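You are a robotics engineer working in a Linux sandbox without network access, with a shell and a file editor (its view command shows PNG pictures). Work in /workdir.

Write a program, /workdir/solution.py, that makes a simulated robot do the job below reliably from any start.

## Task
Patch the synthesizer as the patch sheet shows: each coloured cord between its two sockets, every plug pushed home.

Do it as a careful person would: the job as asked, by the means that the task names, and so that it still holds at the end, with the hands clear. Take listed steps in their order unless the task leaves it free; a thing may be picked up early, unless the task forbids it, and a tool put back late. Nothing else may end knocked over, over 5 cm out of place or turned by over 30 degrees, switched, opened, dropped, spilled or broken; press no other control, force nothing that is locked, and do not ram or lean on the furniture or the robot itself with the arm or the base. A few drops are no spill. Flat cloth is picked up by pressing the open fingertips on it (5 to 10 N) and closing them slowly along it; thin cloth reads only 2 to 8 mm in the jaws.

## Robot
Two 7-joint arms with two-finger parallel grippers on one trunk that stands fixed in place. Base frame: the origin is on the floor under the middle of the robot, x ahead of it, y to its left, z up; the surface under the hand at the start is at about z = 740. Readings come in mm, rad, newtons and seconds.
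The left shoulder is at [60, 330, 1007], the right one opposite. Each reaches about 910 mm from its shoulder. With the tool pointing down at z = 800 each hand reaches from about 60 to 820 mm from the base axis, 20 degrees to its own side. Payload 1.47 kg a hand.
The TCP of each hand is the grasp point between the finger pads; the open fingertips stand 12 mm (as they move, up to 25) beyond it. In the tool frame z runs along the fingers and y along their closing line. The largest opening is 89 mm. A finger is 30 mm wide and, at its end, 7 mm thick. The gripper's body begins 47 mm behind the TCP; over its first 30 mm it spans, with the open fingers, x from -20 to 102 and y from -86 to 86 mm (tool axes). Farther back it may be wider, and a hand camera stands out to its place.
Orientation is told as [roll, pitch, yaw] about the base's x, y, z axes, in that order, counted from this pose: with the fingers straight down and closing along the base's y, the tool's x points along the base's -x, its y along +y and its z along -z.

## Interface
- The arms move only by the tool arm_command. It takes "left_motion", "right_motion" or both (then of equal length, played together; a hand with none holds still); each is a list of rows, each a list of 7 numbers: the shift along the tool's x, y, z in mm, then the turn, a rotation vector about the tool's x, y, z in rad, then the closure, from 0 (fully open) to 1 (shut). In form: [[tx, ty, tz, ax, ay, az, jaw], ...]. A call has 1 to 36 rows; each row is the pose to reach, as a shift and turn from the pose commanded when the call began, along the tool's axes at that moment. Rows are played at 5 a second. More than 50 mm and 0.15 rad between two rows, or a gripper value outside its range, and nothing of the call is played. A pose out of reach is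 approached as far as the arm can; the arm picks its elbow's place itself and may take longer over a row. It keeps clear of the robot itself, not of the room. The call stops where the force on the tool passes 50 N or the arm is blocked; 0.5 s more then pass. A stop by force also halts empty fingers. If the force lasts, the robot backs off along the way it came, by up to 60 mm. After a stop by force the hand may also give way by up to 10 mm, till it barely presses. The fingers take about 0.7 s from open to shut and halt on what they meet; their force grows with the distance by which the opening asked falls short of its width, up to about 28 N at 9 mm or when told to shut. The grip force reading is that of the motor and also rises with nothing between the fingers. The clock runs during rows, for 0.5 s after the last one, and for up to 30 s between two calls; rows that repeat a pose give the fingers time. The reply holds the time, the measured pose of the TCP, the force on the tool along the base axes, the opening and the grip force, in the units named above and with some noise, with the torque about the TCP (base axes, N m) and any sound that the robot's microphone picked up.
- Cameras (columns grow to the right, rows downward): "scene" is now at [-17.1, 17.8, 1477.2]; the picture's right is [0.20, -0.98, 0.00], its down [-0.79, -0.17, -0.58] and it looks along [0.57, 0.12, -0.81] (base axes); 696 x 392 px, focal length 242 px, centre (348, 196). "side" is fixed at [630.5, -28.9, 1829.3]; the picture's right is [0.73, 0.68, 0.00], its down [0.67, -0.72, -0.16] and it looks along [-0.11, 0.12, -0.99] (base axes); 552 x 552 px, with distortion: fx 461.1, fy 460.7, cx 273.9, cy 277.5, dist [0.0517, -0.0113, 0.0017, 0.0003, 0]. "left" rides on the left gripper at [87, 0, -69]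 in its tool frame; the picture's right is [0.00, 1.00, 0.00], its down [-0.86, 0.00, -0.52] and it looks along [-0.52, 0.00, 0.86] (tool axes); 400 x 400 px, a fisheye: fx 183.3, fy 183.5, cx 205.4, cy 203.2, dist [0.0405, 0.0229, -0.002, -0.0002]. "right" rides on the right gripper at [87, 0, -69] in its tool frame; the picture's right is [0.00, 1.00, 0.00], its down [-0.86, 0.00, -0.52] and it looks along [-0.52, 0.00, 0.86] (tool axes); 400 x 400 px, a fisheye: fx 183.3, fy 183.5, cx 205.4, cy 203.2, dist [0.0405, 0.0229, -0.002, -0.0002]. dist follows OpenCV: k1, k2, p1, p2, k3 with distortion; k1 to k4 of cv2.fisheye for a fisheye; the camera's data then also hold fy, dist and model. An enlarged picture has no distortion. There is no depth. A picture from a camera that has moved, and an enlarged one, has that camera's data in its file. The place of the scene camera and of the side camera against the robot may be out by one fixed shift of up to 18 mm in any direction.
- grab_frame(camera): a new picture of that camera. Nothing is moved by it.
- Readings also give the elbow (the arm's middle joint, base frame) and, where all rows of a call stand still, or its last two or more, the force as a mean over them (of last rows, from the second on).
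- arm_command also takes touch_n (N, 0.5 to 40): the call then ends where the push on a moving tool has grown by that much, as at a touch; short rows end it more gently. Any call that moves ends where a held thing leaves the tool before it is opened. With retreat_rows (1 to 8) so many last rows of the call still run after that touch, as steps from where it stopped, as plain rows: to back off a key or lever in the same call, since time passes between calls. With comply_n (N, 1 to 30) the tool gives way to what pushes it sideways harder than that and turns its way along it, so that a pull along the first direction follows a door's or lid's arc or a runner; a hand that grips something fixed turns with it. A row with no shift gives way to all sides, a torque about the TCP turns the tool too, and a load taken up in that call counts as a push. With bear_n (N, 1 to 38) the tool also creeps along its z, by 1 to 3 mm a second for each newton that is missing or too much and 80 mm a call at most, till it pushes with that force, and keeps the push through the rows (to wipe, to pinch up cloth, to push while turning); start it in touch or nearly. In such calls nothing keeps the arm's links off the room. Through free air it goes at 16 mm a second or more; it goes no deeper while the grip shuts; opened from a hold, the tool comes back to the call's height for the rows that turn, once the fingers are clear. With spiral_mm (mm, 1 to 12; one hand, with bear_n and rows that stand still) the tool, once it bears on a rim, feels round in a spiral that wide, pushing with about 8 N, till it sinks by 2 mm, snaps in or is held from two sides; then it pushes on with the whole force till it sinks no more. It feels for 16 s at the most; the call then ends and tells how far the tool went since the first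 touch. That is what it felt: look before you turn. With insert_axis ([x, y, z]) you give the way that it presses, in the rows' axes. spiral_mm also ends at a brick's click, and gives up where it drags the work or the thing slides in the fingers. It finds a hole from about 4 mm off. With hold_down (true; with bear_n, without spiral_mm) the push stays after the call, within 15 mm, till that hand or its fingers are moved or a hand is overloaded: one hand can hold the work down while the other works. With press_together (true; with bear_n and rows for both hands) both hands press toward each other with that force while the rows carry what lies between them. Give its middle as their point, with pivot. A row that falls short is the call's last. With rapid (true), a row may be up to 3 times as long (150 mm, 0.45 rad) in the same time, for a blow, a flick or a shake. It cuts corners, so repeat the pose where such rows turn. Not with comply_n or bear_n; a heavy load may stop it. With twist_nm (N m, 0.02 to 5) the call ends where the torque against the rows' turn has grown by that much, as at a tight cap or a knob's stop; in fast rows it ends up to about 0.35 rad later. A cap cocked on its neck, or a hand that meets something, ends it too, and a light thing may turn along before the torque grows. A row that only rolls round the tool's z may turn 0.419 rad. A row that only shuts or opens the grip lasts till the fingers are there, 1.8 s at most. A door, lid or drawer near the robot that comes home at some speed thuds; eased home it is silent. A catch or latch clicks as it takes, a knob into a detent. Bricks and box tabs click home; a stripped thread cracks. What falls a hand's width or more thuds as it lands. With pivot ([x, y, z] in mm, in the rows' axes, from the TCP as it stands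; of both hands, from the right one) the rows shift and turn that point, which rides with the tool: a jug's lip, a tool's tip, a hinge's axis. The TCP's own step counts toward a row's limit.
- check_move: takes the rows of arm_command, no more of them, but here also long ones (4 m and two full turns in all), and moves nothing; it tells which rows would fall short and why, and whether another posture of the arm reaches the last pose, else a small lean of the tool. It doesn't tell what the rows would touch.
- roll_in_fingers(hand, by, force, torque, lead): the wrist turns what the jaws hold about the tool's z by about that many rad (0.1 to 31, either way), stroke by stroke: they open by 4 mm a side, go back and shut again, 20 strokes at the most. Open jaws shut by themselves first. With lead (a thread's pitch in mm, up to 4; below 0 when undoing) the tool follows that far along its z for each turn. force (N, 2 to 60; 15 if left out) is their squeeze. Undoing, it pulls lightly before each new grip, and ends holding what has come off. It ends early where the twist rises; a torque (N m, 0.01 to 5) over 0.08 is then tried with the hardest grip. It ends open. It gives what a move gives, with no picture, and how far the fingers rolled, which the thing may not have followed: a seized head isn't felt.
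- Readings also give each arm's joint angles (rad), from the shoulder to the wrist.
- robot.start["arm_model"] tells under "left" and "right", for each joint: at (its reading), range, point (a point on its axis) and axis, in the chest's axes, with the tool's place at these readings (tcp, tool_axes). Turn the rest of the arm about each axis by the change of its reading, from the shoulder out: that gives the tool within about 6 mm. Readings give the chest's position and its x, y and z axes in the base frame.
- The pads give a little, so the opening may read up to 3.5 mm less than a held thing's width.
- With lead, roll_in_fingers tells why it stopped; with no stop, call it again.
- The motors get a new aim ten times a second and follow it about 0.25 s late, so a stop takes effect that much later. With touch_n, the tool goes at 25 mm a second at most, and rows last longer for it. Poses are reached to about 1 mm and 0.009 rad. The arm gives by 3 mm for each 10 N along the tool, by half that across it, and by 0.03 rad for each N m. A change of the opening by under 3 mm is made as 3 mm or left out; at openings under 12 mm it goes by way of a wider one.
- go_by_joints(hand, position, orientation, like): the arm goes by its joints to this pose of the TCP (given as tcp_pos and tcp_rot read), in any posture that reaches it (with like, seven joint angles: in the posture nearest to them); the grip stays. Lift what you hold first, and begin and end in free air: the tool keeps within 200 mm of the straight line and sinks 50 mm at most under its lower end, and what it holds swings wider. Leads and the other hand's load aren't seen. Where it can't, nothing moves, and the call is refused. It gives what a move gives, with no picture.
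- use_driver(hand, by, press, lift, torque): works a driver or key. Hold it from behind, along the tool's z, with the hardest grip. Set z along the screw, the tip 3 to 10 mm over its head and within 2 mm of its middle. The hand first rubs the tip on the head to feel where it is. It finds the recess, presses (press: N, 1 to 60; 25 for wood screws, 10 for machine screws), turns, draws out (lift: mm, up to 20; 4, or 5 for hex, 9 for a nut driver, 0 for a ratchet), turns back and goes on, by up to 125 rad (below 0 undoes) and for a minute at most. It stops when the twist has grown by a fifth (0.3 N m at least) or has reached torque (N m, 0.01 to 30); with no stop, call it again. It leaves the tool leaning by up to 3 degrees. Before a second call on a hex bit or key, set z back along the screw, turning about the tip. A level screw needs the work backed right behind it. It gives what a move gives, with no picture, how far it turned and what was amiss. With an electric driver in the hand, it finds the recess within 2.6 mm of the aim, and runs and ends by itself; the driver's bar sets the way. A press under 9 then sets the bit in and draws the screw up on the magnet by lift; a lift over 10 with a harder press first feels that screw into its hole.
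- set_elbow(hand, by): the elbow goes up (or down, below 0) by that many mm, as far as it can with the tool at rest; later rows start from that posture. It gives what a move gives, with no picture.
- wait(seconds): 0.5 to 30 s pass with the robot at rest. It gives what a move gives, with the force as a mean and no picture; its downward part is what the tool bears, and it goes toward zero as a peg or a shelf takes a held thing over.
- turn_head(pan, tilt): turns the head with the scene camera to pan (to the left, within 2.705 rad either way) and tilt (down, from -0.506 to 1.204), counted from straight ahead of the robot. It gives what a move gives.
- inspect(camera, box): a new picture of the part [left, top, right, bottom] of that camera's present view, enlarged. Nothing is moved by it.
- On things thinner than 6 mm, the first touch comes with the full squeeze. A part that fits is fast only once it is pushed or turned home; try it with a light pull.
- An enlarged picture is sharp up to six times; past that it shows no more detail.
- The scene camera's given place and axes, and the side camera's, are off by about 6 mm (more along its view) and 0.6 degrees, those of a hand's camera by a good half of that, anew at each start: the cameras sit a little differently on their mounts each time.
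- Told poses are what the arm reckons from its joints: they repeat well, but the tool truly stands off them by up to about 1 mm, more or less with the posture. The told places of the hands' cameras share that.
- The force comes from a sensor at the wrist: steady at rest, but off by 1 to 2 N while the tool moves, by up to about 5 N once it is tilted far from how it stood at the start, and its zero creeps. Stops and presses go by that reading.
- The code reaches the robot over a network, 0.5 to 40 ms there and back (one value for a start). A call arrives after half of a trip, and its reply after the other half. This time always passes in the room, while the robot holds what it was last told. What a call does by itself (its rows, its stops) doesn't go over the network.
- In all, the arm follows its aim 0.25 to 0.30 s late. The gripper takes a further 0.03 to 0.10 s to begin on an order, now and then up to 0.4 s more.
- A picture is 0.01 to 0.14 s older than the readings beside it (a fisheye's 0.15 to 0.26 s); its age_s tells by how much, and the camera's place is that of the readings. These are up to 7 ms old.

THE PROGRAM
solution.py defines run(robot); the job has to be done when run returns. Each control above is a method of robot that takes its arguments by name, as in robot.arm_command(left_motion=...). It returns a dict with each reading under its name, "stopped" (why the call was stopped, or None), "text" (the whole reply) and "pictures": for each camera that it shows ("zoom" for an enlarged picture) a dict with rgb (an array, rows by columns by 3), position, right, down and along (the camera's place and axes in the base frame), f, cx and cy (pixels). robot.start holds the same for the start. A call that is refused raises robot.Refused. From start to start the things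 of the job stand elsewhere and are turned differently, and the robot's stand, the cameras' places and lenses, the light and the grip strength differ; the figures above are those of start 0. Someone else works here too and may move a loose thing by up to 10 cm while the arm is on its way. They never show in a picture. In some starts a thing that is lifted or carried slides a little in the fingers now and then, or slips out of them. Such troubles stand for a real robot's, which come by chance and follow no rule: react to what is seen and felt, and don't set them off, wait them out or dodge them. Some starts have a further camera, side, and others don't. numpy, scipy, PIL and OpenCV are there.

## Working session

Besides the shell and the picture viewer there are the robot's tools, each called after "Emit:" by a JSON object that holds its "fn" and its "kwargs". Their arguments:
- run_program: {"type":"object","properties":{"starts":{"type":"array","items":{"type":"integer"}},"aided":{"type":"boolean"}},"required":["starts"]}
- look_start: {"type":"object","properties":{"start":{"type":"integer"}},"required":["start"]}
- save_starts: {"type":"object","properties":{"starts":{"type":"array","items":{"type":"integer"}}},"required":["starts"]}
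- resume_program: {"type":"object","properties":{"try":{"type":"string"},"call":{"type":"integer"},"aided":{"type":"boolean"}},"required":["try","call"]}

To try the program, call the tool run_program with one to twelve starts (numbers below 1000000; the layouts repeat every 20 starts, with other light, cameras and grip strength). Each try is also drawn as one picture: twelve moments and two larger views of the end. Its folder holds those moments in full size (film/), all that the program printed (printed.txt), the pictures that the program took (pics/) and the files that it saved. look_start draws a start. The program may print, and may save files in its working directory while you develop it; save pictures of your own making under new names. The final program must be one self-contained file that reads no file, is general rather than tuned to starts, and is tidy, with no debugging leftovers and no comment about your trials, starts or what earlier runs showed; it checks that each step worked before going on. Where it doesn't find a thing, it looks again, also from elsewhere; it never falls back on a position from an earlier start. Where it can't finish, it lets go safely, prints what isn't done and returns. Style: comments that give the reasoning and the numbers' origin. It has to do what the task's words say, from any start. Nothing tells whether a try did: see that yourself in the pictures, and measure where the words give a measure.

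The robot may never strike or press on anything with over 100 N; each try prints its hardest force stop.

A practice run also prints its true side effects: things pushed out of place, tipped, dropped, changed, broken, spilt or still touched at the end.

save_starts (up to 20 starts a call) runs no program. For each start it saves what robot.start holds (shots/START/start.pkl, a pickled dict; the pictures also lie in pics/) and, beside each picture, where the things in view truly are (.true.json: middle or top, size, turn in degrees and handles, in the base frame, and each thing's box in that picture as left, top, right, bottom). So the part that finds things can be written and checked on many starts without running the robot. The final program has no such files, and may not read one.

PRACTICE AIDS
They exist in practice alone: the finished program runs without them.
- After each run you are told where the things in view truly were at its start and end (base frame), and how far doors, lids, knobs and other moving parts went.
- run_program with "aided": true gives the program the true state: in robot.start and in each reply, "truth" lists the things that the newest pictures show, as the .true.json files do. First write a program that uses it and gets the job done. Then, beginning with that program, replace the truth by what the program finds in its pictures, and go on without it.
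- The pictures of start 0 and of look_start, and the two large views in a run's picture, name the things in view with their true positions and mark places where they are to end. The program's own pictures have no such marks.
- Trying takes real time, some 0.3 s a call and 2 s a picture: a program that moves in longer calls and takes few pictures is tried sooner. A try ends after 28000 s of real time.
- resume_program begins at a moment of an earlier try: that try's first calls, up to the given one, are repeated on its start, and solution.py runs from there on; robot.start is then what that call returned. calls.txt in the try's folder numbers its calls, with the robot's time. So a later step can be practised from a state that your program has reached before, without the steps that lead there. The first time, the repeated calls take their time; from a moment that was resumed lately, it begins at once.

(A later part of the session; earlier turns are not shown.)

```bash
cd /workdir && sed -n 1,370p src/70_task.py
```

```text
# ---------------------------------------------------------------------------------------------------- the job

MOST_STEPS = 32  # 14 plugs, and as many steps again for what goes wrong
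PIN_OPENING, BODY_OPENING = 20.0, 26.0
# A carried plug's cord may pull with 9 N: the reading drifts by 5 as the hand tilts, and 18 drag the synthesizer.
TUG = 9


class Patcher:
    """Looks, plans and plugs, one plug at a time, each time from what is seen anew."""

    def __init__(self, robot):
        self.body = Body(robot)
        self.room = self.planner = self.face = None
        self.patch = {}
        self.failures = collections.Counter()  # colour: its failed steps since one of its plugs last went home
        self.misses = []  # the places where a pinch has failed
        self.load = None  # the hand that holds a plug, its colour and its pose in the tool's axes

    def log(self, *words):  # DBG
        log(self.body, *words)  # DBG
    def truth(self, colour, near):  # DBG
        things = [t for t in self.body.reading.get("truth") or [] if t["name"] == colour + " patch plug"]  # DBG
        t = min(things, key=lambda t: np.linalg.norm(t["centre"] - near), default=None)  # DBG
        return t and ("TRUE-est", np.round(t["centre"] - near, 1).tolist(), t["yaw"], t["tilt"])  # DBG

    # ------------------------------------------------------------------------------------------------ looking

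    def park(self, hand):
        body, goal = self.body, parking(self.body.arms[hand], hand)
        if np.abs(body.joints(hand) - goal).max() > 0.3:
            body.swing(hand, goal)

    def survey(self):
        """Find the synthesizer, calibrate the cameras on its sockets, and read the sheet."""
        body = self.body
        for hand in HANDS:
            self.park(hand)
        for pan, (x, y, half) in itertools.product((0.0, 0.4, -0.4), ((620, -40, 220), (560, 0, 380))):
            body.turn_head(pan, 0.9)
            middle = np.array([x, y + 600 * pan, PANEL_Z])
            view = body.look("scene", corners(middle, half, 1.3 * half), 0)
            panel = find_panel(view, middle, half, 1.3 * half)
            if panel:
                break
        else:
            raise Trouble("the synthesizer was not found")
        view = body.look("scene", corners(panel.middle, 120, 170), 10)
        panel = find_panel(view, panel.middle, 110, 160) or panel
        self.face = print_map(view, face_grid(panel, 0, 2.0))
        sights = [("scene", view, rings_in(view, panel))]
        for hand in HANDS:
            sights += self.calibration_sights(hand, panel)
        panel, body.fix = fit_panel(sights, panel, {"scene": (12, 0.01), "left": (4, 0.006), "right": (4, 0.006)})
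        self.log("panel", panel.middle, panel.yaw, [len(s[2]) for s in sights], {k: v.round(3).tolist() for k, v in body.fix.items()})  # DBG
        table = find_table(body.look("scene", corners(np.array([700, 0, TABLE_Z]), 550, 1000), 0), panel)
        for behind, aside, half in ((260, 0, 330), (260, 0, 480), (260, 300, 330), (260, -300, 330), (450, 0, 400)):
            near = (panel.middle + behind * heading(0.0) + aside * heading(np.pi / 2)) * [1, 1, 0] + TABLE_Z * UP
            found = read_sheet(body.look("scene", [*corners(near, 60, half), near + [200, 0, 300]], 0), near)
            if found:
                break
        else:
            raise Trouble("the patch sheet could not be read")
        sheet, self.patch = found
        self.log("sheet", sheet.foot, sheet.yaw, behind, aside, half, self.patch)  # DBG
        self.room = Room(panel, sheet, table)
        self.planner = Planner(body.arms, self.room)

    def overlook(self, hand, target, height):
        """Take a hand to three poses over a target, turned by 1 rad each; it leans outward for the reach."""
        body, arm = self.body, self.body.arms[hand]
        out = azimuth(target - arm.shoulder)
        lean = np.interp(span(target - arm.shoulder), (500, 800), (0.15, 0.55))
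        frames = turn(-lean * heading(out + np.pi / 2)) @ axes(-UP, heading(out + np.array([1.0, -1.0, 0.0])))
        poses = Pose(target, frames).shifted(-height * UP)
        body.swing(hand, arm.posture(poses[0])[0])
        for i in range(3):
            body.glide(hand, poses[i], twist=0.3, settle=2)
            yield

    def calibration_sights(self, hand, panel):
        """Two views of the sockets with the hand turned between them: that tells its camera's offsets from the
        panel's."""
        sights = []
        for _ in self.overlook(hand, panel.socket(2, 2.5 - SIDE[hand]), 160):
            view = self.body.look(hand, panel.sockets(), 40)
            seen, match = track_panel(view, panel, self.face, 120, 0.3)
            rings = rings_in(view, seen) if match > 0.12 else {}
            if len(rings) >= 6:
                sights.append((hand, view, rings))
            if len(sights) == 2:
                break
        self.park(hand)
        return sights

    def locate_panel(self, reach=120):
        """Follow the synthesizer if it has moved by up to reach. Gives the picture, or None if it is not seen. Only
        the head's camera sees enough of the face to tell one column from the next. The face matches by 0.5 or more,
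        an arm in the way leaves half of that, and anything else reaches 0.1."""
        room = self.room
        view = self.body.look("scene", corners(room.panel.middle, reach + 50, reach + 130), 0)
        seen, match = track_panel(view, room.panel, self.face, reach, 0.4)
        moved = np.abs(seen.sockets() - room.panel.sockets()).max()
        self.log("track", match, moved)  # DBG
        if match < 0.22:
            return None
        if moved > 9:  # the tracking itself is good to 6 mm at the outer sockets
            room.panel = seen
        self.refine_panel("scene", view)
        return view

    def refine_panel(self, camera, view):
        rings = rings_in(view, self.room.panel)
        if len(rings) >= 5:
            self.room.panel = fit_panel([(camera, view, rings)], self.room.panel, {})[0]

    def scan(self, colours, tiles, camera="scene"):
        """The plugs of these colours that a camera sees on some tiles of the table."""
        room, found = self.room, []
        litter = {colour: [np.empty((0, 2))] for colour in colours}
        for x, y, half_x, half_y in tiles:
            grid = level_grid(np.array([x, y, TABLE_Z + BODY_R]), half_x, half_y)
            view = self.body.look(camera, corners(grid.mean((0, 1)), half_x, half_y), 30)
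            coarse = grid[::4, ::4]
            clear = (inside(room.table, coarse) > 5) & ~room.panel.hides(view, coarse, 5) & ~room.sheet.hides(view, coarse, 15)
            allowed = np.kron(clear, np.ones((4, 4), bool))[:grid.shape[0], :grid.shape[1]]
            for colour in colours:
                found += plugs_in(view, colour, grid, allowed)
                litter[colour].append(coarse[clear & (view.sample(colour_map(view, colour), coarse) > 0.5)][:, :2])
        room.litter.update({colour: np.vstack(spots) for colour, spots in litter.items()})
        plugs = []
        for plug in sorted(found, key=lambda p: -p.score):
            same = [other for other in plugs if other.colour == plug.colour]
            if len(same) < 2 and all(np.linalg.norm(other.at(-10) - plug.at(-10)) > 12 for other in same):
                plugs.append(plug)
        self.log("scan", " ".join("%s(%.0f,%.0f,%.0f|%.2f)" % (p.colour[0], *p.middle[:2], np.degrees(azimuth(p.axis)), p.score) for p in plugs))  # DBG
        return plugs

    def search(self, colours):
        """Look for plugs with the hands' cameras, which also see behind the case and under the parked arms."""
        body = self.body
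        for hand, (ahead, aside) in itertools.product(HANDS, ((-200, 130), (-120, 450), (160, 420), (200, 130))):
            spot = self.room.panel.middle + [ahead, SIDE[hand] * aside, 0]
            inward = heading(azimuth(body.arms[hand].shoulder - spot))
            pose = self.planner.raised(hand, Pose(spot + 60 * inward, axes(-UP, inward)), 1020.0)
            self.park(OTHER[hand])
            body.swing(hand, body.arms[hand].posture(pose)[0])
            body.rest()
            plan = self.choose(self.scan(colours, [(*spot[:2], 170, 190)], hand))
            if plan:
                self.park(OTHER[plan.picker])
                return plan
        return None

    def deserted(self, socket):
        """Whether a socket is empty as seen from above, from three sides. The fingertips stay over the loops."""
        place, colour = self.room.panel.socket(*socket), self.room.plugged[socket]
        hand = min(HANDS, key=lambda hand: self.planner.reach(hand, place))
        empty = all(vacant(self.body.look(hand, place, 50), colour, place) for _ in self.overlook(hand, place, 200))
        self.park(hand)
        self.log("deserted", colour, socket, empty)  # DBG
        return empty

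    def review(self):
        """Look at the synthesizer: follow it if it has moved, and strike off any plug that has left its socket.
        From the head, one plug can hide another altogether, so a hand takes a second look."""
        room = self.room
        view = self.locate_panel() or self.locate_panel(300)
        if not view:
            raise Trouble("the synthesizer is no longer seen")
        for socket, colour in list(room.plugged.items()):
            if vacant(view, colour, room.panel.socket(*socket)) and self.deserted(socket):
                print(f"A {colour} plug has left its socket.")
                self.log("LEFT", colour, socket)  # DBG
                del room.plugged[socket]

    # ------------------------------------------------------------------------------------------------ choosing

    def open_sockets(self, colour):
        return [socket for socket in self.patch[colour] if socket not in self.room.plugged]

    def fast_socket(self, colour):
        """The socket in which the cord already sits with one end, if any."""
        return next((socket for socket in self.patch[colour] if socket in self.room.plugged), None)

    def awkwardness(self, plug):
        """Cords on or beside a pin may get pinched with it, and what has failed may fail again."""
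        beside = plug.at([12, 25, 38])[:, None] + np.multiply.outer([-14, 0, 14], np.cross(plug.axis, UP))
        return (np.mean(worse(self.room.free(beside, plug.colour), 12, -8)) + 4 * self.failures[plug.colour]
                + 8 * sum(span(plug.middle - miss) < 20 for miss in self.misses)
                + worse(self.room.panel.outside(plug.at(PINCH)), 80, -40) + 10 * max(0, 0.75 - plug.score))

    def plan_for(self, plug, former=None):
        """The best way to bring this plug to a socket, or else nearer to that; None if there is none. A picker that
        is already there by a former plan stays as it is, unless that is much worse."""
        room, planner = self.room, self.planner
        fast, sockets = self.fast_socket(plug.colour), self.open_sockets(plug.colour)
        planner.whim = 3.0 * min(self.failures[plug.colour], 3)
        picks = [pick for hand in HANDS if planner.reach(hand, plug.at(PINCH)) < 800
                 for pick in planner.picks(hand, plug, bool(fast))]
        for pick in picks:
            pick.cost += 8 * bool(former and (pick.picker, pick.facing) != (former.picker, former.facing))
        options = []
        for socket in sockets if picks else ():
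            if fast:
                way, cost = azimuth(room.panel.socket(*fast) - room.panel.socket(*socket)), 0
            else:
                way, cost = planner.landing(socket, next(s for s in sockets if s != socket), plug.colour)
            for pick in picks:
                reach = planner.reach(OTHER[pick.picker], room.panel.socket(*socket))
                if reach < 800:
                    options.append((pick.cost + cost + worse(reach, 660, 850), cost, pick, socket, way))
        plans = []
        for _, cost, pick, socket, way in sorted(options, key=lambda option: option[0]):
            plan = planner.transfer(pick, plug, socket, room.anchor(fast) if fast else None, way)
            if plan:
                plan.cost += cost
                plans.append(plan)
                if plan.cost < 8 + planner.whim:
                    return plan
        if min((plan.cost for plan in plans), default=NO_WAY) > 15 + planner.whim:
            way = planner.landing(fast, sockets[0], plug.colour)[0] if fast else None
            for pick in picks:
                path, cost = planner.laying(pick.picker, pick.lift[-1], pick.lifted, pinched(pick.grasp, plug, 0.0),
                                            plug.colour, fast, way)
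                if cost < NO_WAY:
                    plans.append(Plan(**{**vars(pick), "cost": pick.cost + cost + 15 + planner.whim}, plug=plug,
                                      socket=None, roll=0.0, lay=path))
        return min(plans, key=lambda plan: plan.cost, default=None)

    def choose(self, plugs):
        """The plan for the plug that had best come next, or None. Standing plugs bar the way to the rows behind them,
        and a cord lies over the sockets between its ends; so the back rows come first, and then the short cords."""

        def rank(plug):
            first, second = self.patch[plug.colour]
            length = span(self.room.panel.socket(*first) - self.room.panel.socket(*second))
            return 25 * max(first[0], second[0]) + length / 10 + self.awkwardness(plug)

        plans = []
        for plug in sorted(plugs, key=rank):
            if len(plans) == 4 or any(plan.cost < rank(plug) + 10 for plan in plans):
                break
            plan = self.plan_for(plug)
            if plan:
                plan.cost += rank(plug)
                plans.append(plan)
        return min(plans, key=lambda plan: plan.cost, default=None)

    # ------------------------------------------------------------------------------------------------ handling

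    def examine(self, plan):
        """The plan's plug as the picker's camera sees it from two sides."""
        body, hand, plug = self.body, plan.picker, plan.plug
        if body.pose(hand).stride(plan.grasp, 150, 0.6) > 1:
            body.swing(hand, plan.above)
        views = []
        for pose in viewpoints(plan.grasp, plan.facing):
            body.move(hand, pose, opening=PIN_OPENING, settle=2)
            views.append(body.look(hand, plug.at([TAIL - 20, TIP]), 35))
        grid = level_grid(plug.at(-10), 40, 40)
        near = [seen for view in views for seen in plugs_in(view, plug.colour, grid, True)]
        if not near:
            raise Trouble(f"the {plug.colour} plug is no longer where it lay")
        plug = min(near, key=lambda seen: np.linalg.norm(seen.at(-10) - plug.at(-10)) - 20 * cord_side(views[0], seen))
        across = unit(np.cross(UP, plug.axis))
        plug = fit_plug(views, plug, [2 * plug.axis, 2 * across, 5 * UP], [0.06 * across, 0.2 * UP])
        self.log("examine", plug.middle, plug.axis, plug.score, "moved", plug.middle - plan.plug.middle, self.truth(plug.colour, plug.middle))  # DBG
        if plug.score < 0.55:
            raise Trouble(f"the {plug.colour} plug is not seen clearly")
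        return plug

    def close_in(self, plan):
        """Bring the picker over the plug, and plan anew from what it sees there."""
        for _ in range(3):
            self.log("PLAN", plan.plug.colour, plan.socket, plan.picker, "c%.1f f%d" % (plan.cost, plan.facing))  # DBG
            former, plan = plan, self.plan_for(self.examine(plan), plan)
            if not plan:
                raise Trouble(f"the {former.plug.colour} plug lies where no hand can take it")
            if plan.picker != former.picker:
                self.let_go(former.picker)
            elif plan.grasp.stride(former.grasp, 25, 0.6) < 1:
                self.log("plan", plan.socket, "c%.1f" % plan.cost, plan.grasp.z, *((plan.meeting.place, np.degrees(azimuth(plan.meeting.z)), plan.roll, plan.lean, np.degrees(wrap(plan.yaw)), plan.height, 'tw', np.degrees(plan.twist)) if plan.socket else ()))  # DBG
                return plan
        raise Trouble(f"the {plan.plug.colour} plug is seen differently each time")

    def holding(self, radius):
        """Check by the jaws' width that they hold the plug's part of that radius; the pads give by up to 1 mm."""
        hand, colour, _ = self.load
        width = self.body.width(hand)
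        if not 2 * radius - 1.5 < width < 2 * radius + 1:
            raise Trouble(f"the {hand} hand holds {width:.1f} mm, not the {colour} plug's {2 * radius:.1f}")

    def rake(self, plan):
        """Push a cord that lies across a plug's pin away past its tip. The fingers come down astride its body."""
        body, hand, way = self.body, plan.picker, heading(azimuth(plan.plug.axis))
        start = plan.grasp + -35 * way
        body.move(hand, plan.grasp + 25 * UP, start + 25 * UP, opening=BODY_OPENING, step=20, settle=1)
        body.glide(hand, start + -2 * UP, step=4, touch_n=3)
        self.log("rake", body.pose(hand).place - start.place)  # DBG
        body.glide(hand, body.pose(hand) + 60 * way, step=5, touch_n=5)
        body.move(hand, body.pose(hand) + 25 * UP, opening=PIN_OPENING, step=20)
        body.look(hand, plan.plug.at([TAIL, TIP + 40]), 40)  # DBG

    def pick(self, plan):
        """Pinch the plug's pin. The fingers feel for the table, since the arm knows its height only to 1 mm. If one
        of them lands on a pin or cord, they try again a little to either side, and once more after raking."""
        body, hand, plug = self.body, plan.picker, plan.plug
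        for attempt, aside in enumerate((0, 5, -5, 0)):
            if attempt == 3:
                self.rake(plan)
            grasp = plan.grasp.shifted([0, aside, 0])
            body.move(hand, body.pose(hand).shifted(-abs(aside) * UP), grasp.shifted(-20 * UP), step=20, settle=1)
            stopped = body.glide(hand, grasp + -2 * UP, step=4, touch_n=3)
            self.log("down", stopped, body.pose(hand).place - grasp.place, body.force(hand))  # DBG
            if body.pose(hand).place[2] < grasp.place[2] + 2:
                break
        else:
            raise Trouble(f"the fingers met something beside the {plug.colour} plug")
        width = body.grip(hand, 0)
        self.log("pinch", width, body.force(hand))  # DBG
        self.load = hand, plug.colour, pinched(body.pose(hand), plug, plan.roll)
        try:
            self.holding(PIN_R)
        except Trouble:
            self.let_go(hand)
            raise

    def lift(self, plan, *path):
        """Lift the pinched plug and go on along the path. If its cord holds it back, it is put down again."""
        body, (hand, colour, _) = self.body, self.load
        if body.glide(hand, *plan.lift, *path, step=15, touch_n=TUG):
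            corner = None if self.fast_socket(colour) else self.room.corner_over(colour)
            if body.width(hand) > PIN_R and corner is None:
                self.lay(plan.grasp + 45 * UP, plan.grasp)
            elif body.width(hand) > PIN_R:
                self.tighten(plan.grasp, heading(azimuth(plan.grasp.place - corner)))
                self.step_over(corner)
            raise Trouble(f"the {colour} plug could not be carried off")
        self.holding(PIN_R)

    def tighten(self, grasp, way):
        """Draw the held plug that way over the table until its cord is taut, and lay it down there."""
        body, hand = self.body, self.load[0]
        body.glide(hand, grasp + (45 * UP + 30 * way), step=15, touch_n=TUG)
        body.glide(hand, grasp + (15 * UP + 220 * way), step=10, touch_n=5)
        self.log("taut", body.pose(hand).place, body.force(hand))  # DBG
        self.lay(body.pose(hand), grasp + (body.pose(hand).place - grasp.place) * [1, 1, 0])

    def step_over(self, corner):
        """Free a cord that lies taut round the foot under a corner of the case. Both hands lift that edge by 18 mm
        and set it down up to 50 mm farther in, beyond the cord. Then they slide the case back to its place, and the
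        foot pushes the cord out. The edge weighs 20 N and the fingers slide at half their push, so 28 N will do."""
        body, room, panel = self.body, self.room, self.room.panel
        ahead = (corner - panel.middle) @ panel.back
        inward = -np.sign(ahead) * panel.back
        for hand in HANDS:
            # The fingers' narrow side comes down 12 mm from the cheek, and ends 20 mm over the table.
            outward = SIDE[hand] * panel.left
            place = panel.middle + ahead * panel.back + 22 * inward + (CASE[2] + 27) * outward
            pose = Pose(place + (FINGER_LENGTH - 30) * UP, axes(-UP, outward))
            postures, cost = self.planner.follow(hand, [self.planner.raised(hand, pose, 990.0), pose + 100 * UP, pose])
            self.log("cheek", hand, pose.place, cost, room.leeway())  # DBG
            if cost > NO_WAY:
                raise Trouble(f"the {hand} hand does not reach the side of the case")
            body.swing(hand, postures[0])
            body.move(hand, pose + 100 * UP, opening=0, settle=1)
            body.move(hand, pose, step=10, touch_n=5)
            body.glide(hand, pose + -20 * outward, step=3, touch_n=3)
        body.look("scene", corner, 150)  # DBG
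```

```bash
cd /workdir && sed -n 371,730p src/70_task.py; cat dev/dbg.py
```

```text
        start = body.between()
        beyond = start + (min(50, room.leeway() - 6) if ahead < 0 else 50) * inward
        for goal in (start, start + 18 * UP, beyond + 18 * UP, beyond, start + room.home - panel.middle):
            body.carry(goal, 28 * panel.left)
            body.look("scene", corner, 100)  # DBG
        body.carry(body.between(), 0)
        for hand in HANDS:
            body.move(hand, body.pose(hand) + 15 * SIDE[hand] * panel.left, step=5, settle=1)

    def hand_over(self, plan):
        """Offer the plug, and take it by the body with the other hand."""
        body, (picker, colour, held) = self.body, self.load
        setter = OTHER[picker]
        self.lift(plan, plan.meeting @ held.inverse())
        self.log("offered", body.width(picker), body.force(picker), body.joints(picker))  # DBG
        body.swing(setter, plan.wait)
        pose = body.pose(picker) @ held
        body.move(setter, *approach(pose, plan.lean)[:2], opening=40, step=25, settle=2)
        view = body.look(setter, pose.point(np.outer([TAIL, TIP], UP)), 22)
        # The picker's jaws leave the plug free only in their own plane, which this camera faces.
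        free = np.cross(body.pose(picker).y, pose.z)
        seen = fit_plug([view], Plug(colour, pose.place, pose.z), [3 * free, 4 * pose.z], [0.1 * free])
        self.log("offer seen", (seen.middle - pose.place) @ pose.axes, seen.axis @ pose.axes, seen.score, self.truth(colour, seen.middle))  # DBG
        if seen.score < 0.45:
            raise Trouble(f"the {colour} plug is not seen in the {picker} hand")
        pose = Pose(seen.middle, axes(seen.axis, pose.x))
        body.move(setter, *approach(pose, plan.lean)[2:], step=12, settle=1)
        width = body.grip(setter, 0)
        self.log("grip", width, body.force(setter), body.force(picker))  # DBG
        if not 2 * BODY_R - 1.5 < width < 2 * BODY_R + 1:
            raise Trouble(f"the fingers closed to {width:.1f} mm, which is not the {colour} plug's body")
        held = body.pose(setter).inverse() @ pose
        self.load = setter, colour, Pose(held.place * [1, 0, 1], axes(held.z * [1, 0, 1], held.x * [1, 0, 1]))
        body.grip(picker, BODY_OPENING)
        body.move(picker, *withdrawal(body.pose(picker)))
        self.park(picker)

    def depth(self):
        """How far the held plug's tip is under the panel's face."""
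        hand, _, held = self.load
        return PANEL_Z - (self.body.pose(hand) @ held).point(TIP * UP)[2]

    def nudge(self, down, zero):
        """A short step along the socket that also gives way to the side force, which counts from zero. An arm that
        pushes bends outward with half that force, and the wedged pin then needs 30 N instead of 10."""
        body, hand = self.body, self.load[0]
        aside = YIELD * (body.force(hand) - zero) * [1, 1, 0]
        body.glide(hand, body.pose(hand) + (aside - down * UP), step=5, settle=2)
        self.log("  nudge", down, self.depth(), body.force(hand) - zero)  # DBG

    def press(self, zero, most):
        """Press the held plug down with up to most N till it has snapped and sinks no more; False if it sticks. On
        the rim, 8 N let its round tip slide in from 3 mm off. A cord under its shoulder stops it at 26 mm; from 29 N
        on that cord is squashed till the plug snaps, but it springs back afterward, so the push stays under that."""
        body, hand = self.body, self.load[0]
        stalls, snapped = 0, False
        while stalls < 3.5 and self.depth() < 38:
            before, push = self.depth(), (body.force(hand) - zero)[2]
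            lack = min(most, 8 if before < 8 else 20 if snapped else 24 if before > 25 else most) - push
            self.nudge(np.clip(0.6 * lack, 0, 4), zero)
            stalls = 0 if self.depth() > before + 0.4 else stalls + (2 if snapped else 1 if lack < 4 else 0.3)
            snapped = snapped or "snap" in body.reading["text"]
        deepest = self.depth()
        for _ in range(5):
            push = (body.force(hand) - zero)[2]
            if push > 5:
                self.nudge(-min(0.5 * push, 7), zero)
        return snapped and self.depth() > deepest - 1

    def shove(self, zero):
        """Press a plug that sticks half way by the back of its body, with the jaws shut round the strain relief:
        that gives it 38 N, where the grip on the body slides at 25. If it still sticks, take its body again."""
        body, (hand, colour, held) = self.body, self.load
        # 27 mm higher, the fingertips end 7 mm behind the body; where they still close on it, it has slid in them.
        for stuck in (body.pose(hand) + np.outer((0, 7, 14), UP)):
            body.release(hand, PIN_OPENING)
            body.move(hand, stuck + 27 * UP, step=10, settle=1)
            if body.grip(hand, 10) < 2 * BODY_R - 1.5:
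                break
        body.glide(hand, stuck + 12 * UP, step=3, touch_n=3)
        width = body.grip(hand, 0)
        self.load = hand, colour, body.pose(hand).inverse() @ stuck @ held
        depth = self.depth()
        self.log("shove", width, self.depth(), (body.pose(hand).place - stuck.place)[2], body.force(hand))  # DBG
        behind = PIN_R < width < 2 * BODY_R - 1.5
        if behind and self.press(zero, 38):
            return True
        stuck = stuck + (depth - self.depth()) * UP
        body.release(hand, PIN_OPENING)
        body.look(hand, self.room.panel.middle * UP + stuck.place * [1, 1, 0], 50)  # DBG
        body.glide(hand, stuck, step=5, settle=1, touch_n=10)
        body.grip(hand, 0)
        self.load = hand, colour, body.pose(hand).inverse() @ stuck @ held
        self.log("regrip", body.width(hand), (body.pose(hand).place - stuck.place)[2])  # DBG
        if not behind or abs(body.width(hand) - 2 * BODY_R) > 1.5 or self.depth() > 35:
            self.draw(-25, zero)
            raise Trouble(f"the {colour} plug does not sit straight in the jaws")
        return False

    def draw(self, depth, zero):
        """Draw the held plug back to that depth."""
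        for _ in range(20):
            if self.depth() <= depth:
                return
            self.nudge(-4, zero)
        raise Trouble(f"the {self.load[1]} plug does not come out")

    def over(self, place, height, yaw):
        """The tool's pose that holds the plug's tip so high over a place."""
        return upright(place, height, yaw) @ self.load[2].inverse()

    def sight(self, plan, aside):
        """Come down to the plan's socket, by way of a place beside it, and tell where the camera sees it."""
        body, room, (hand, colour, _) = self.body, self.room, self.load
        self.holding(BODY_R)
        self.locate_panel()
        self.refine_panel(hand, body.look(hand, room.panel.socket(*plan.socket), 90))
        place = room.panel.socket(*plan.socket)
        body.move(hand, self.over(place + aside, -self.depth(), plan.yaw), self.over(place + aside, 14, plan.yaw),
                  self.over(place, 14, plan.yaw), step=15, settle=2)
        view = body.look(hand, [place, place + 50 * UP], 16)
        ring = ring_centre(view, place, 7)
        self.log("ring", ring if ring is None else (view.on_plane(ring, place) - place) @ body.pose(hand).axes)  # DBG
        return place if ring is None else view.on_plane(ring, place)

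    def brush(self, place, yaw, aside):
        """Push cords away from a socket with the held plug's pin: across it from a place aside, then in strokes from
        its middle outward. They stay bent the way they are pushed. 20 mm keep clear of the knobs and the next plugs."""
        body, hand = self.body, self.load[0]
        middle = self.over(place, 2.5, yaw)
        body.move(hand, self.over(place + aside, 14, yaw), step=10)
        body.glide(hand, middle + aside, step=4, touch_n=3)
        for way in heading(azimuth(-aside) + np.arange(8) * 3 * np.pi / 4):
            stopped = body.glide(hand, middle + 20 * way, step=5, touch_n=2.5)
            self.log("brush", np.degrees(wrap(azimuth(way) - yaw)), stopped, span(body.pose(hand).place - middle.place))  # DBG
            body.move(hand, middle, step=10)
        body.move(hand, self.over(place, 14, yaw), step=6, settle=2)  # DBG
        body.look(hand, [place, place + 50 * UP], 35)  # DBG

    def seat(self, place, yaw):
        """Feel the held plug into the socket at place and push it home. If that fails it is drawn out again."""
        body, hand = self.body, self.load[0]
        clear = 7
        # The jaws centre the plug along y, so most of the error that is left lies along x.
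        for x, y in ((0, 0), (-3.5, 0), (3.5, 0), (0, 3), (0, -3), (-7, 0), (7, 0)):
            aim = place + x * heading(yaw) + y * heading(yaw + np.pi / 2)
            body.move(hand, self.over(aim, clear, yaw), step=6, settle=2)
            if not x and not y: self.log("aligned", body.force(hand), self.truth(self.load[1], (body.pose(hand) @ self.load[2]).place))  # DBG
            zero = body.force(hand)
            stopped = body.glide(hand, self.over(aim, -10, yaw), step=2, touch_n=3)
            self.log("feel", x, y, stopped, self.depth(), body.force(hand))  # DBG
            if self.press(zero, 22) or (self.depth() > 12 and self.shove(zero)):
                self.log("in", self.depth(), body.force(hand), self.truth(self.load[1], place + 5 * UP))  # DBG
                return True
            stuck = self.depth()
            # A tip that stops short of 12 mm may in truth stand on the panel, the plug having slid in the jaws.
            clear = 3 - (stuck if stuck <= 12 else 0)
            self.draw(-clear, zero)
            if stuck > 12:
                break
        return False

    def insert(self, plan):
        """Carry the plug to its socket and push it home. What keeps a plug out is a cord that gets under its
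        shoulder. That is brushed away; should it have been hooked on the way, or lie on the wrong side of the pin,
        the plug is also lifted clear and comes down again from one side after the other."""
        body, room, (hand, colour, held) = self.body, self.room, self.load
        place = room.panel.socket(*plan.socket)
        vias = [via @ held.inverse() for via in plan.vias]
        if body.glide(hand, *vias, self.over(place, plan.height, plan.yaw), step=15, touch_n=7):
            body.look("scene", body.pose(hand).place, 150)  # DBG
            body.move(hand, self.over(place, 60, plan.yaw), step=15, touch_n=7)
        body.rest()
        self.log("hover", body.width(hand), body.force(hand), body.joints(hand))  # DBG
        for attempt, (x, y) in enumerate(((0, 0), (0, 0), (0, 0), (16, 0), (-16, 0), (0, 16), (0, -16))):
            if attempt > 1:
                # Lifted over 60 mm, a cord's first plug drags the other one toward the case; that is a last resort.
                height = plan.top if attempt > 3 else max(plan.height, 60)
                body.glide(hand, self.over(place, height, plan.yaw), step=10, touch_n=5)
                body.rest()
            aside = x * heading(plan.yaw) + y * heading(plan.yaw + np.pi / 2)
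            if attempt != 1:
                place = self.sight(plan, aside)
            if attempt:
                self.brush(place, plan.yaw, aside)
            if self.seat(place, plan.yaw):
                room.plugged[plan.socket] = colour
                self.let_go(hand)
                return
            self.log("AGAIN")  # DBG
        body.glide(hand, self.over(place, max(plan.height, 60), plan.yaw), *vias[::-1], step=15, touch_n=7)
        raise Trouble(f"the {colour} plug did not go home")

    def unplug(self, socket):
        """Take a cord out again whose free plug cannot be got at, and lay it out on the table. Another cord may lie
        over the plug and stop the fingers, or get between the jaws; the next try then comes from another side."""
        body, room, planner, colour = self.body, self.room, self.planner, self.room.plugged[socket]
        planner.whim = 3.0 * min(self.failures[colour] - 1, 3)
        hand, yaw, lean = planner.extraction(socket)
        held = grip_pose(lean).inverse()

        def over(height):
            return upright(room.panel.socket(*socket), height, yaw) @ held.inverse()

        body.swing(hand, body.arms[hand].posture(planner.raised(hand, over(120), 990.0))[0])
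        body.move(hand, over(60), opening=40, settle=2)
        self.refine_panel(hand, body.look(hand, room.panel.socket(*socket), 90))
        body.move(hand, over(25), step=15)
        body.grip(hand, BODY_OPENING)
        body.move(hand, over(BODY_FRONT - TIP), step=5, settle=2, touch_n=10)
        zero = body.force(hand)
        width = body.grip(hand, 0)
        self.log("regrip", width, body.force(hand))  # DBG
        if width < 2 * BODY_R - 1.5:
            raise Trouble(f"the fingers missed the standing {colour} plug")
        self.load = hand, colour, held
        del room.plugged[socket]
        self.draw(-3, zero)
        if body.glide(hand, over(60), planner.raised(hand, over(60), DANGLE_Z), step=10, touch_n=6):
            body.move(hand, over(60), step=15)
            if self.seat(room.panel.socket(*socket), yaw):
                room.plugged[socket] = colour
                self.let_go(hand)
            raise Trouble(f"the {colour} plug is held back by a cord")
        self.put_down()

    def lay(self, *path):
        """Lay the held plug down at the end of the path, or let it go where its cord comes taut."""
        body, hand = self.body, self.load[0]
        if not body.glide(hand, *path[:-1], step=15, touch_n=TUG):
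            body.glide(hand, path[-1], step=5, touch_n=4)
        self.let_go(hand)

    def put_down(self):
        """Lay the held plug where it can be picked up again."""
        body, (hand, colour, held) = self.body, self.load
        fast = self.fast_socket(colour)
        way = self.planner.landing(fast, self.open_sockets(colour)[0], colour)[0] if fast else None
        self.lay(*self.planner.laying(hand, body.pose(hand), body.joints(hand), held, colour, fast, way)[0])

    def rise(self, hand, *path):
        """Take a hand along a path out of the cords. A loop can catch on the ledge behind a finger; 5 N may then pull
        a plug out and 20 N lift the synthesizer. So the hand stops at 4 N, gives slack, steps aside and goes on."""
        body, start = self.body, self.body.pose(hand)
        zero = body.force(hand)
        for attempt in range(14):
            stopped = body.glide(hand, *path, step=10, touch_n=4 + attempt // 2)
            if not stopped or "fell short" in stopped:
                return
            pose, pull = body.pose(hand), body.force(hand) - zero
            self.log("SNAG", attempt, pose.place, pull, pull @ pose.axes)  # DBG
            body.look("scene", pose.place - 30 * UP, 130)  # DBG
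            body.look(hand, pose.point([0, 0, -10]), 100)  # DBG
            # A plug's own cord leaves the hand on the side away from the camera, so that side is left first.
            way = heading(azimuth(pose.x) + np.pi * (attempt % 2) + 0.8 * (attempt // 2))
            slack = pose + min(25.0, max(0.0, pose.place[2] - min(start.place[2], 870))) * -UP
            body.glide(hand, slack, step=10)
            body.glide(hand, slack + (45 + 5 * attempt) * way, step=10, touch_n=4)
            path = body.pose(hand) + (path[-1].place - body.pose(hand).place) * UP, path[-1]
        raise Trouble(f"the {hand} hand is caught in a cord")

    def let_go(self, hand):
        """Open, go straight off whatever the hand is at, then up and away."""
        body = self.body
        if self.load and self.load[0] == hand:
            self.load = None
        if body.opening[hand] < PIN_OPENING:
            body.grip(hand, BODY_OPENING)
        if np.abs(body.joints(hand) - parking(body.arms[hand], hand)).max() > 0.3:
            clear = body.pose(hand).shifted(-60 * UP)
            self.rise(hand, clear, self.planner.raised(hand, clear, max(990.0, clear.place[2])))
            self.park(hand)

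    def recover(self):
        """After a trouble: the empty hands go away, and a plug that is still held is laid on the table."""
        body = self.body
        if self.load and body.width(self.load[0]) < 3:
            self.load = None
        for _ in range(3):
            try:
                for hand in sorted(HANDS, key=lambda hand: body.pose(hand).z[2]):
                    if not self.load or hand != self.load[0]:
                        self.let_go(hand)
                if self.load:
                    self.put_down()
                return
            except Trouble as trouble:
                print("While clearing the hands:", trouble)
        raise Trouble("the hands could not be cleared")

    def step(self, colours):
        """Bring one plug to its socket, or nearer to that. A cord that is begun is finished first."""
        room = self.room
        begun = next((colour for colour in colours if self.fast_socket(colour)), None)
        if begun:
            x, y, _ = room.panel.socket(*self.fast_socket(begun))
            plan = self.failures[begun] < 3 and self.choose(self.scan([begun], [(x - 50, y, 240, 280)]))
            if not plan:
                self.failures[begun] += 1
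                self.log("UNPLUG", begun)  # DBG
                self.unplug(self.fast_socket(begun))
                return
        else:
            x, y, _ = room.panel.middle
            tiles = [(x + dx, y + dy, 170, 250) for dx in (-170, 130) for dy in (-460, 0, 460) if dx < 0 or dy]
            plan = self.choose(self.scan(colours, tiles)) or self.search(colours)
            if not plan:
                self.failures.update(3 * colours)
                raise Trouble("no plug was seen within reach")
        colour = plan.plug.colour
        self.failures[colour] += 1
        self.misses.append(plan.plug.middle)
        plan = self.close_in(plan)
        self.pick(plan)
        if plan.socket:
            self.hand_over(plan)
            self.insert(plan)
            self.failures[colour] = 0
        else:
            self.lift(plan)
            self.lay(*plan.lay)
        self.misses.pop()

    def report(self):
        missing = [colour for colour in self.patch if self.open_sockets(colour)]
        if missing or not self.patch:
            print("Not patched:", ", ".join(missing) or "any cord")
        else:
            print(f"All {len(self.patch)} cords are patched.")

    def work(self):
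        if not self.room:  # DBG
            self.survey()
        for steps_left in range(MOST_STEPS, -1, -1):
            self.keep()  # DBG
            self.review()
            colours = [colour for colour in self.patch if self.open_sockets(colour) and self.failures[colour] < 8]
            if not colours or not steps_left:
                return
            try:
                self.step(colours)
            except Trouble as trouble:
                print("Trying again:", trouble)
                self.log("TROUBLE", str(trouble))  # DBG
                self.body.look("scene", self.room.panel.middle + -100 * heading(0.0), 400)  # DBG
                self.recover()


def run(robot):
    patcher = Patcher(robot)
    try:
        patcher.work()
    except Trouble as trouble:
        print("Giving up:", trouble)
    patcher.report()


# ---- development only: state snapshots so that a try can be resumed at any step
import pickle, os
class Counted:
    def __init__(self, robot, n):
        self.r, self.n, self.start, self.Refused = robot, n, robot.start, robot.Refused
    def __getattr__(self, name):
        def call(**k):
            self.n += 1
            return getattr(self.r, name)(**k)
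        return call
def _keep(self):
    robot, self.body.robot = self.body.robot, None
    reading, self.body.reading = self.body.reading, None
    pickle.dump(self, open("state_%d.pkl" % robot.n, "wb"))
    self.body.robot, self.body.reading = robot, reading
    self.log("---- call", robot.n)
Patcher.keep = _keep
class _Unpickler(pickle.Unpickler):
    def find_class(self, module, name):
        return globals()[name] if name in ("Patcher", "Body", "Arm", "Pose", "Room", "Panel", "Sheet", "Planner", "Plug") else super().find_class(module, name)
class _Pickler(pickle.Pickler):
    pass
def restore(robot, path):
    p = _Unpickler(open(path, "rb")).load()
    p.body.robot, p.body.reading = Counted(robot, int(path.split("_")[-1][:-4])), robot.start
    return p
import sys, types
_m = sys.modules.setdefault("patchsol", types.ModuleType("patchsol"))
for _c in (Patcher, Body, Arm, Pose, Room, Panel, Sheet, Planner, Plug):
    _c.__module__ = "patchsol"; setattr(_m, _c.__name__, _c)
RESUME = None
def run(robot):
    p = restore(robot, RESUME) if RESUME else Patcher(Counted(robot, 0))
    try:
        p.work()
    except Trouble as trouble:
        print("Giving up:", trouble)
    if p.room: p.body.look("scene", corners(p.room.panel.middle, 150, 200), 20)
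    p.report()
```

```bash
cd /workdir && cat dev/e1.py && awk 'length > 120 && !/# DBG$/ {print FILENAME": "FNR": "length}' src/*.py && cat dev/st.py | head -50
```

```text
import re
def sub(path,a,b):
    s=open(path).read(); assert s.count(a)==1,(path,a[:50],s.count(a)); open(path,'w').write(s.replace(a,b))
def between(path,a,b,new):
    s=open(path).read(); i=s.index(a); j=s.index(b,i); open(path,'w').write(s[:i]+new+s[j:])
P='/workdir/src/60_plan.py'; T='/workdir/src/70_task.py'
src/20_panel.py: 140: 122
src/58_room.py: 44: 122
src/60_plan.py: 53: 123
src/60_plan.py: 58: 126
src/60_plan.py: 157: 121
src/60_plan.py: 186: 121
src/70_task.py: 125: 127
#!/usr/bin/env python3
"""st.py RUN...: one token per insertion: colour+socket, 1st/2nd, outcome (+ snap, S shove snap, X fail:depth), twist"""
import sys,re
for run in sys.argv[1:]:
    L=open(f'/workdir/runs/{run}/log.txt').read().split('\n'); out=[]; cur=None
    for l in L:
        w=l.split()
        if len(w)<2: continue
        if w[1]=='PLAN': col=w[2][0]; hand=w[-3][0]
        if w[1]=='plan':
            m=re.search(r'plan \((\d), (\d)\)',l)
            if m: cur=dict(n=col+m[1]+m[2],tw=float(w[-1]),h=hand,shove=0,feel=0,d=0,f=0)
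            else: out.append(col+'lay')
        if w[1]=='UNPLUG': cur=dict(n='reseat',tw=0,h='',shove=0,feel=0,d=0,f=0)
        if w[1]=='feel': cur['feel']+=1; cur['t']=w[0]
        if w[1]=='shove': cur['shove']=float(w[3])
        if w[1]=='nudge' and cur:
            f=float(re.findall(r'[-\d.]+',l)[-1]); cur['f']=max(cur['f'],f); cur['d']=max(cur['d'],float(w[3]))
        tw=lambda:('(%d)'%cur['tw'] if cur['tw'] else '')+('/f%d'%cur['feel'] if cur['feel']>1 else '')
        if w[1]=='in': out.append(cur['n']+('S' if cur['shove'] else '+')+tw()); cur=None
        if w[1]=='TROUBLE':
            out.append(cur['n']+'X%s[%d %.0f %.0f]'%(tw(),float(w[0]),cur['shove'],cur['d']) if 'go home' in l else '!%d'%float(w[0]))
        if w[1]=='UNPLUG': out.append('U%d'%float(w[0]))
    print(run.split('start')[1],' '.join(out))
```

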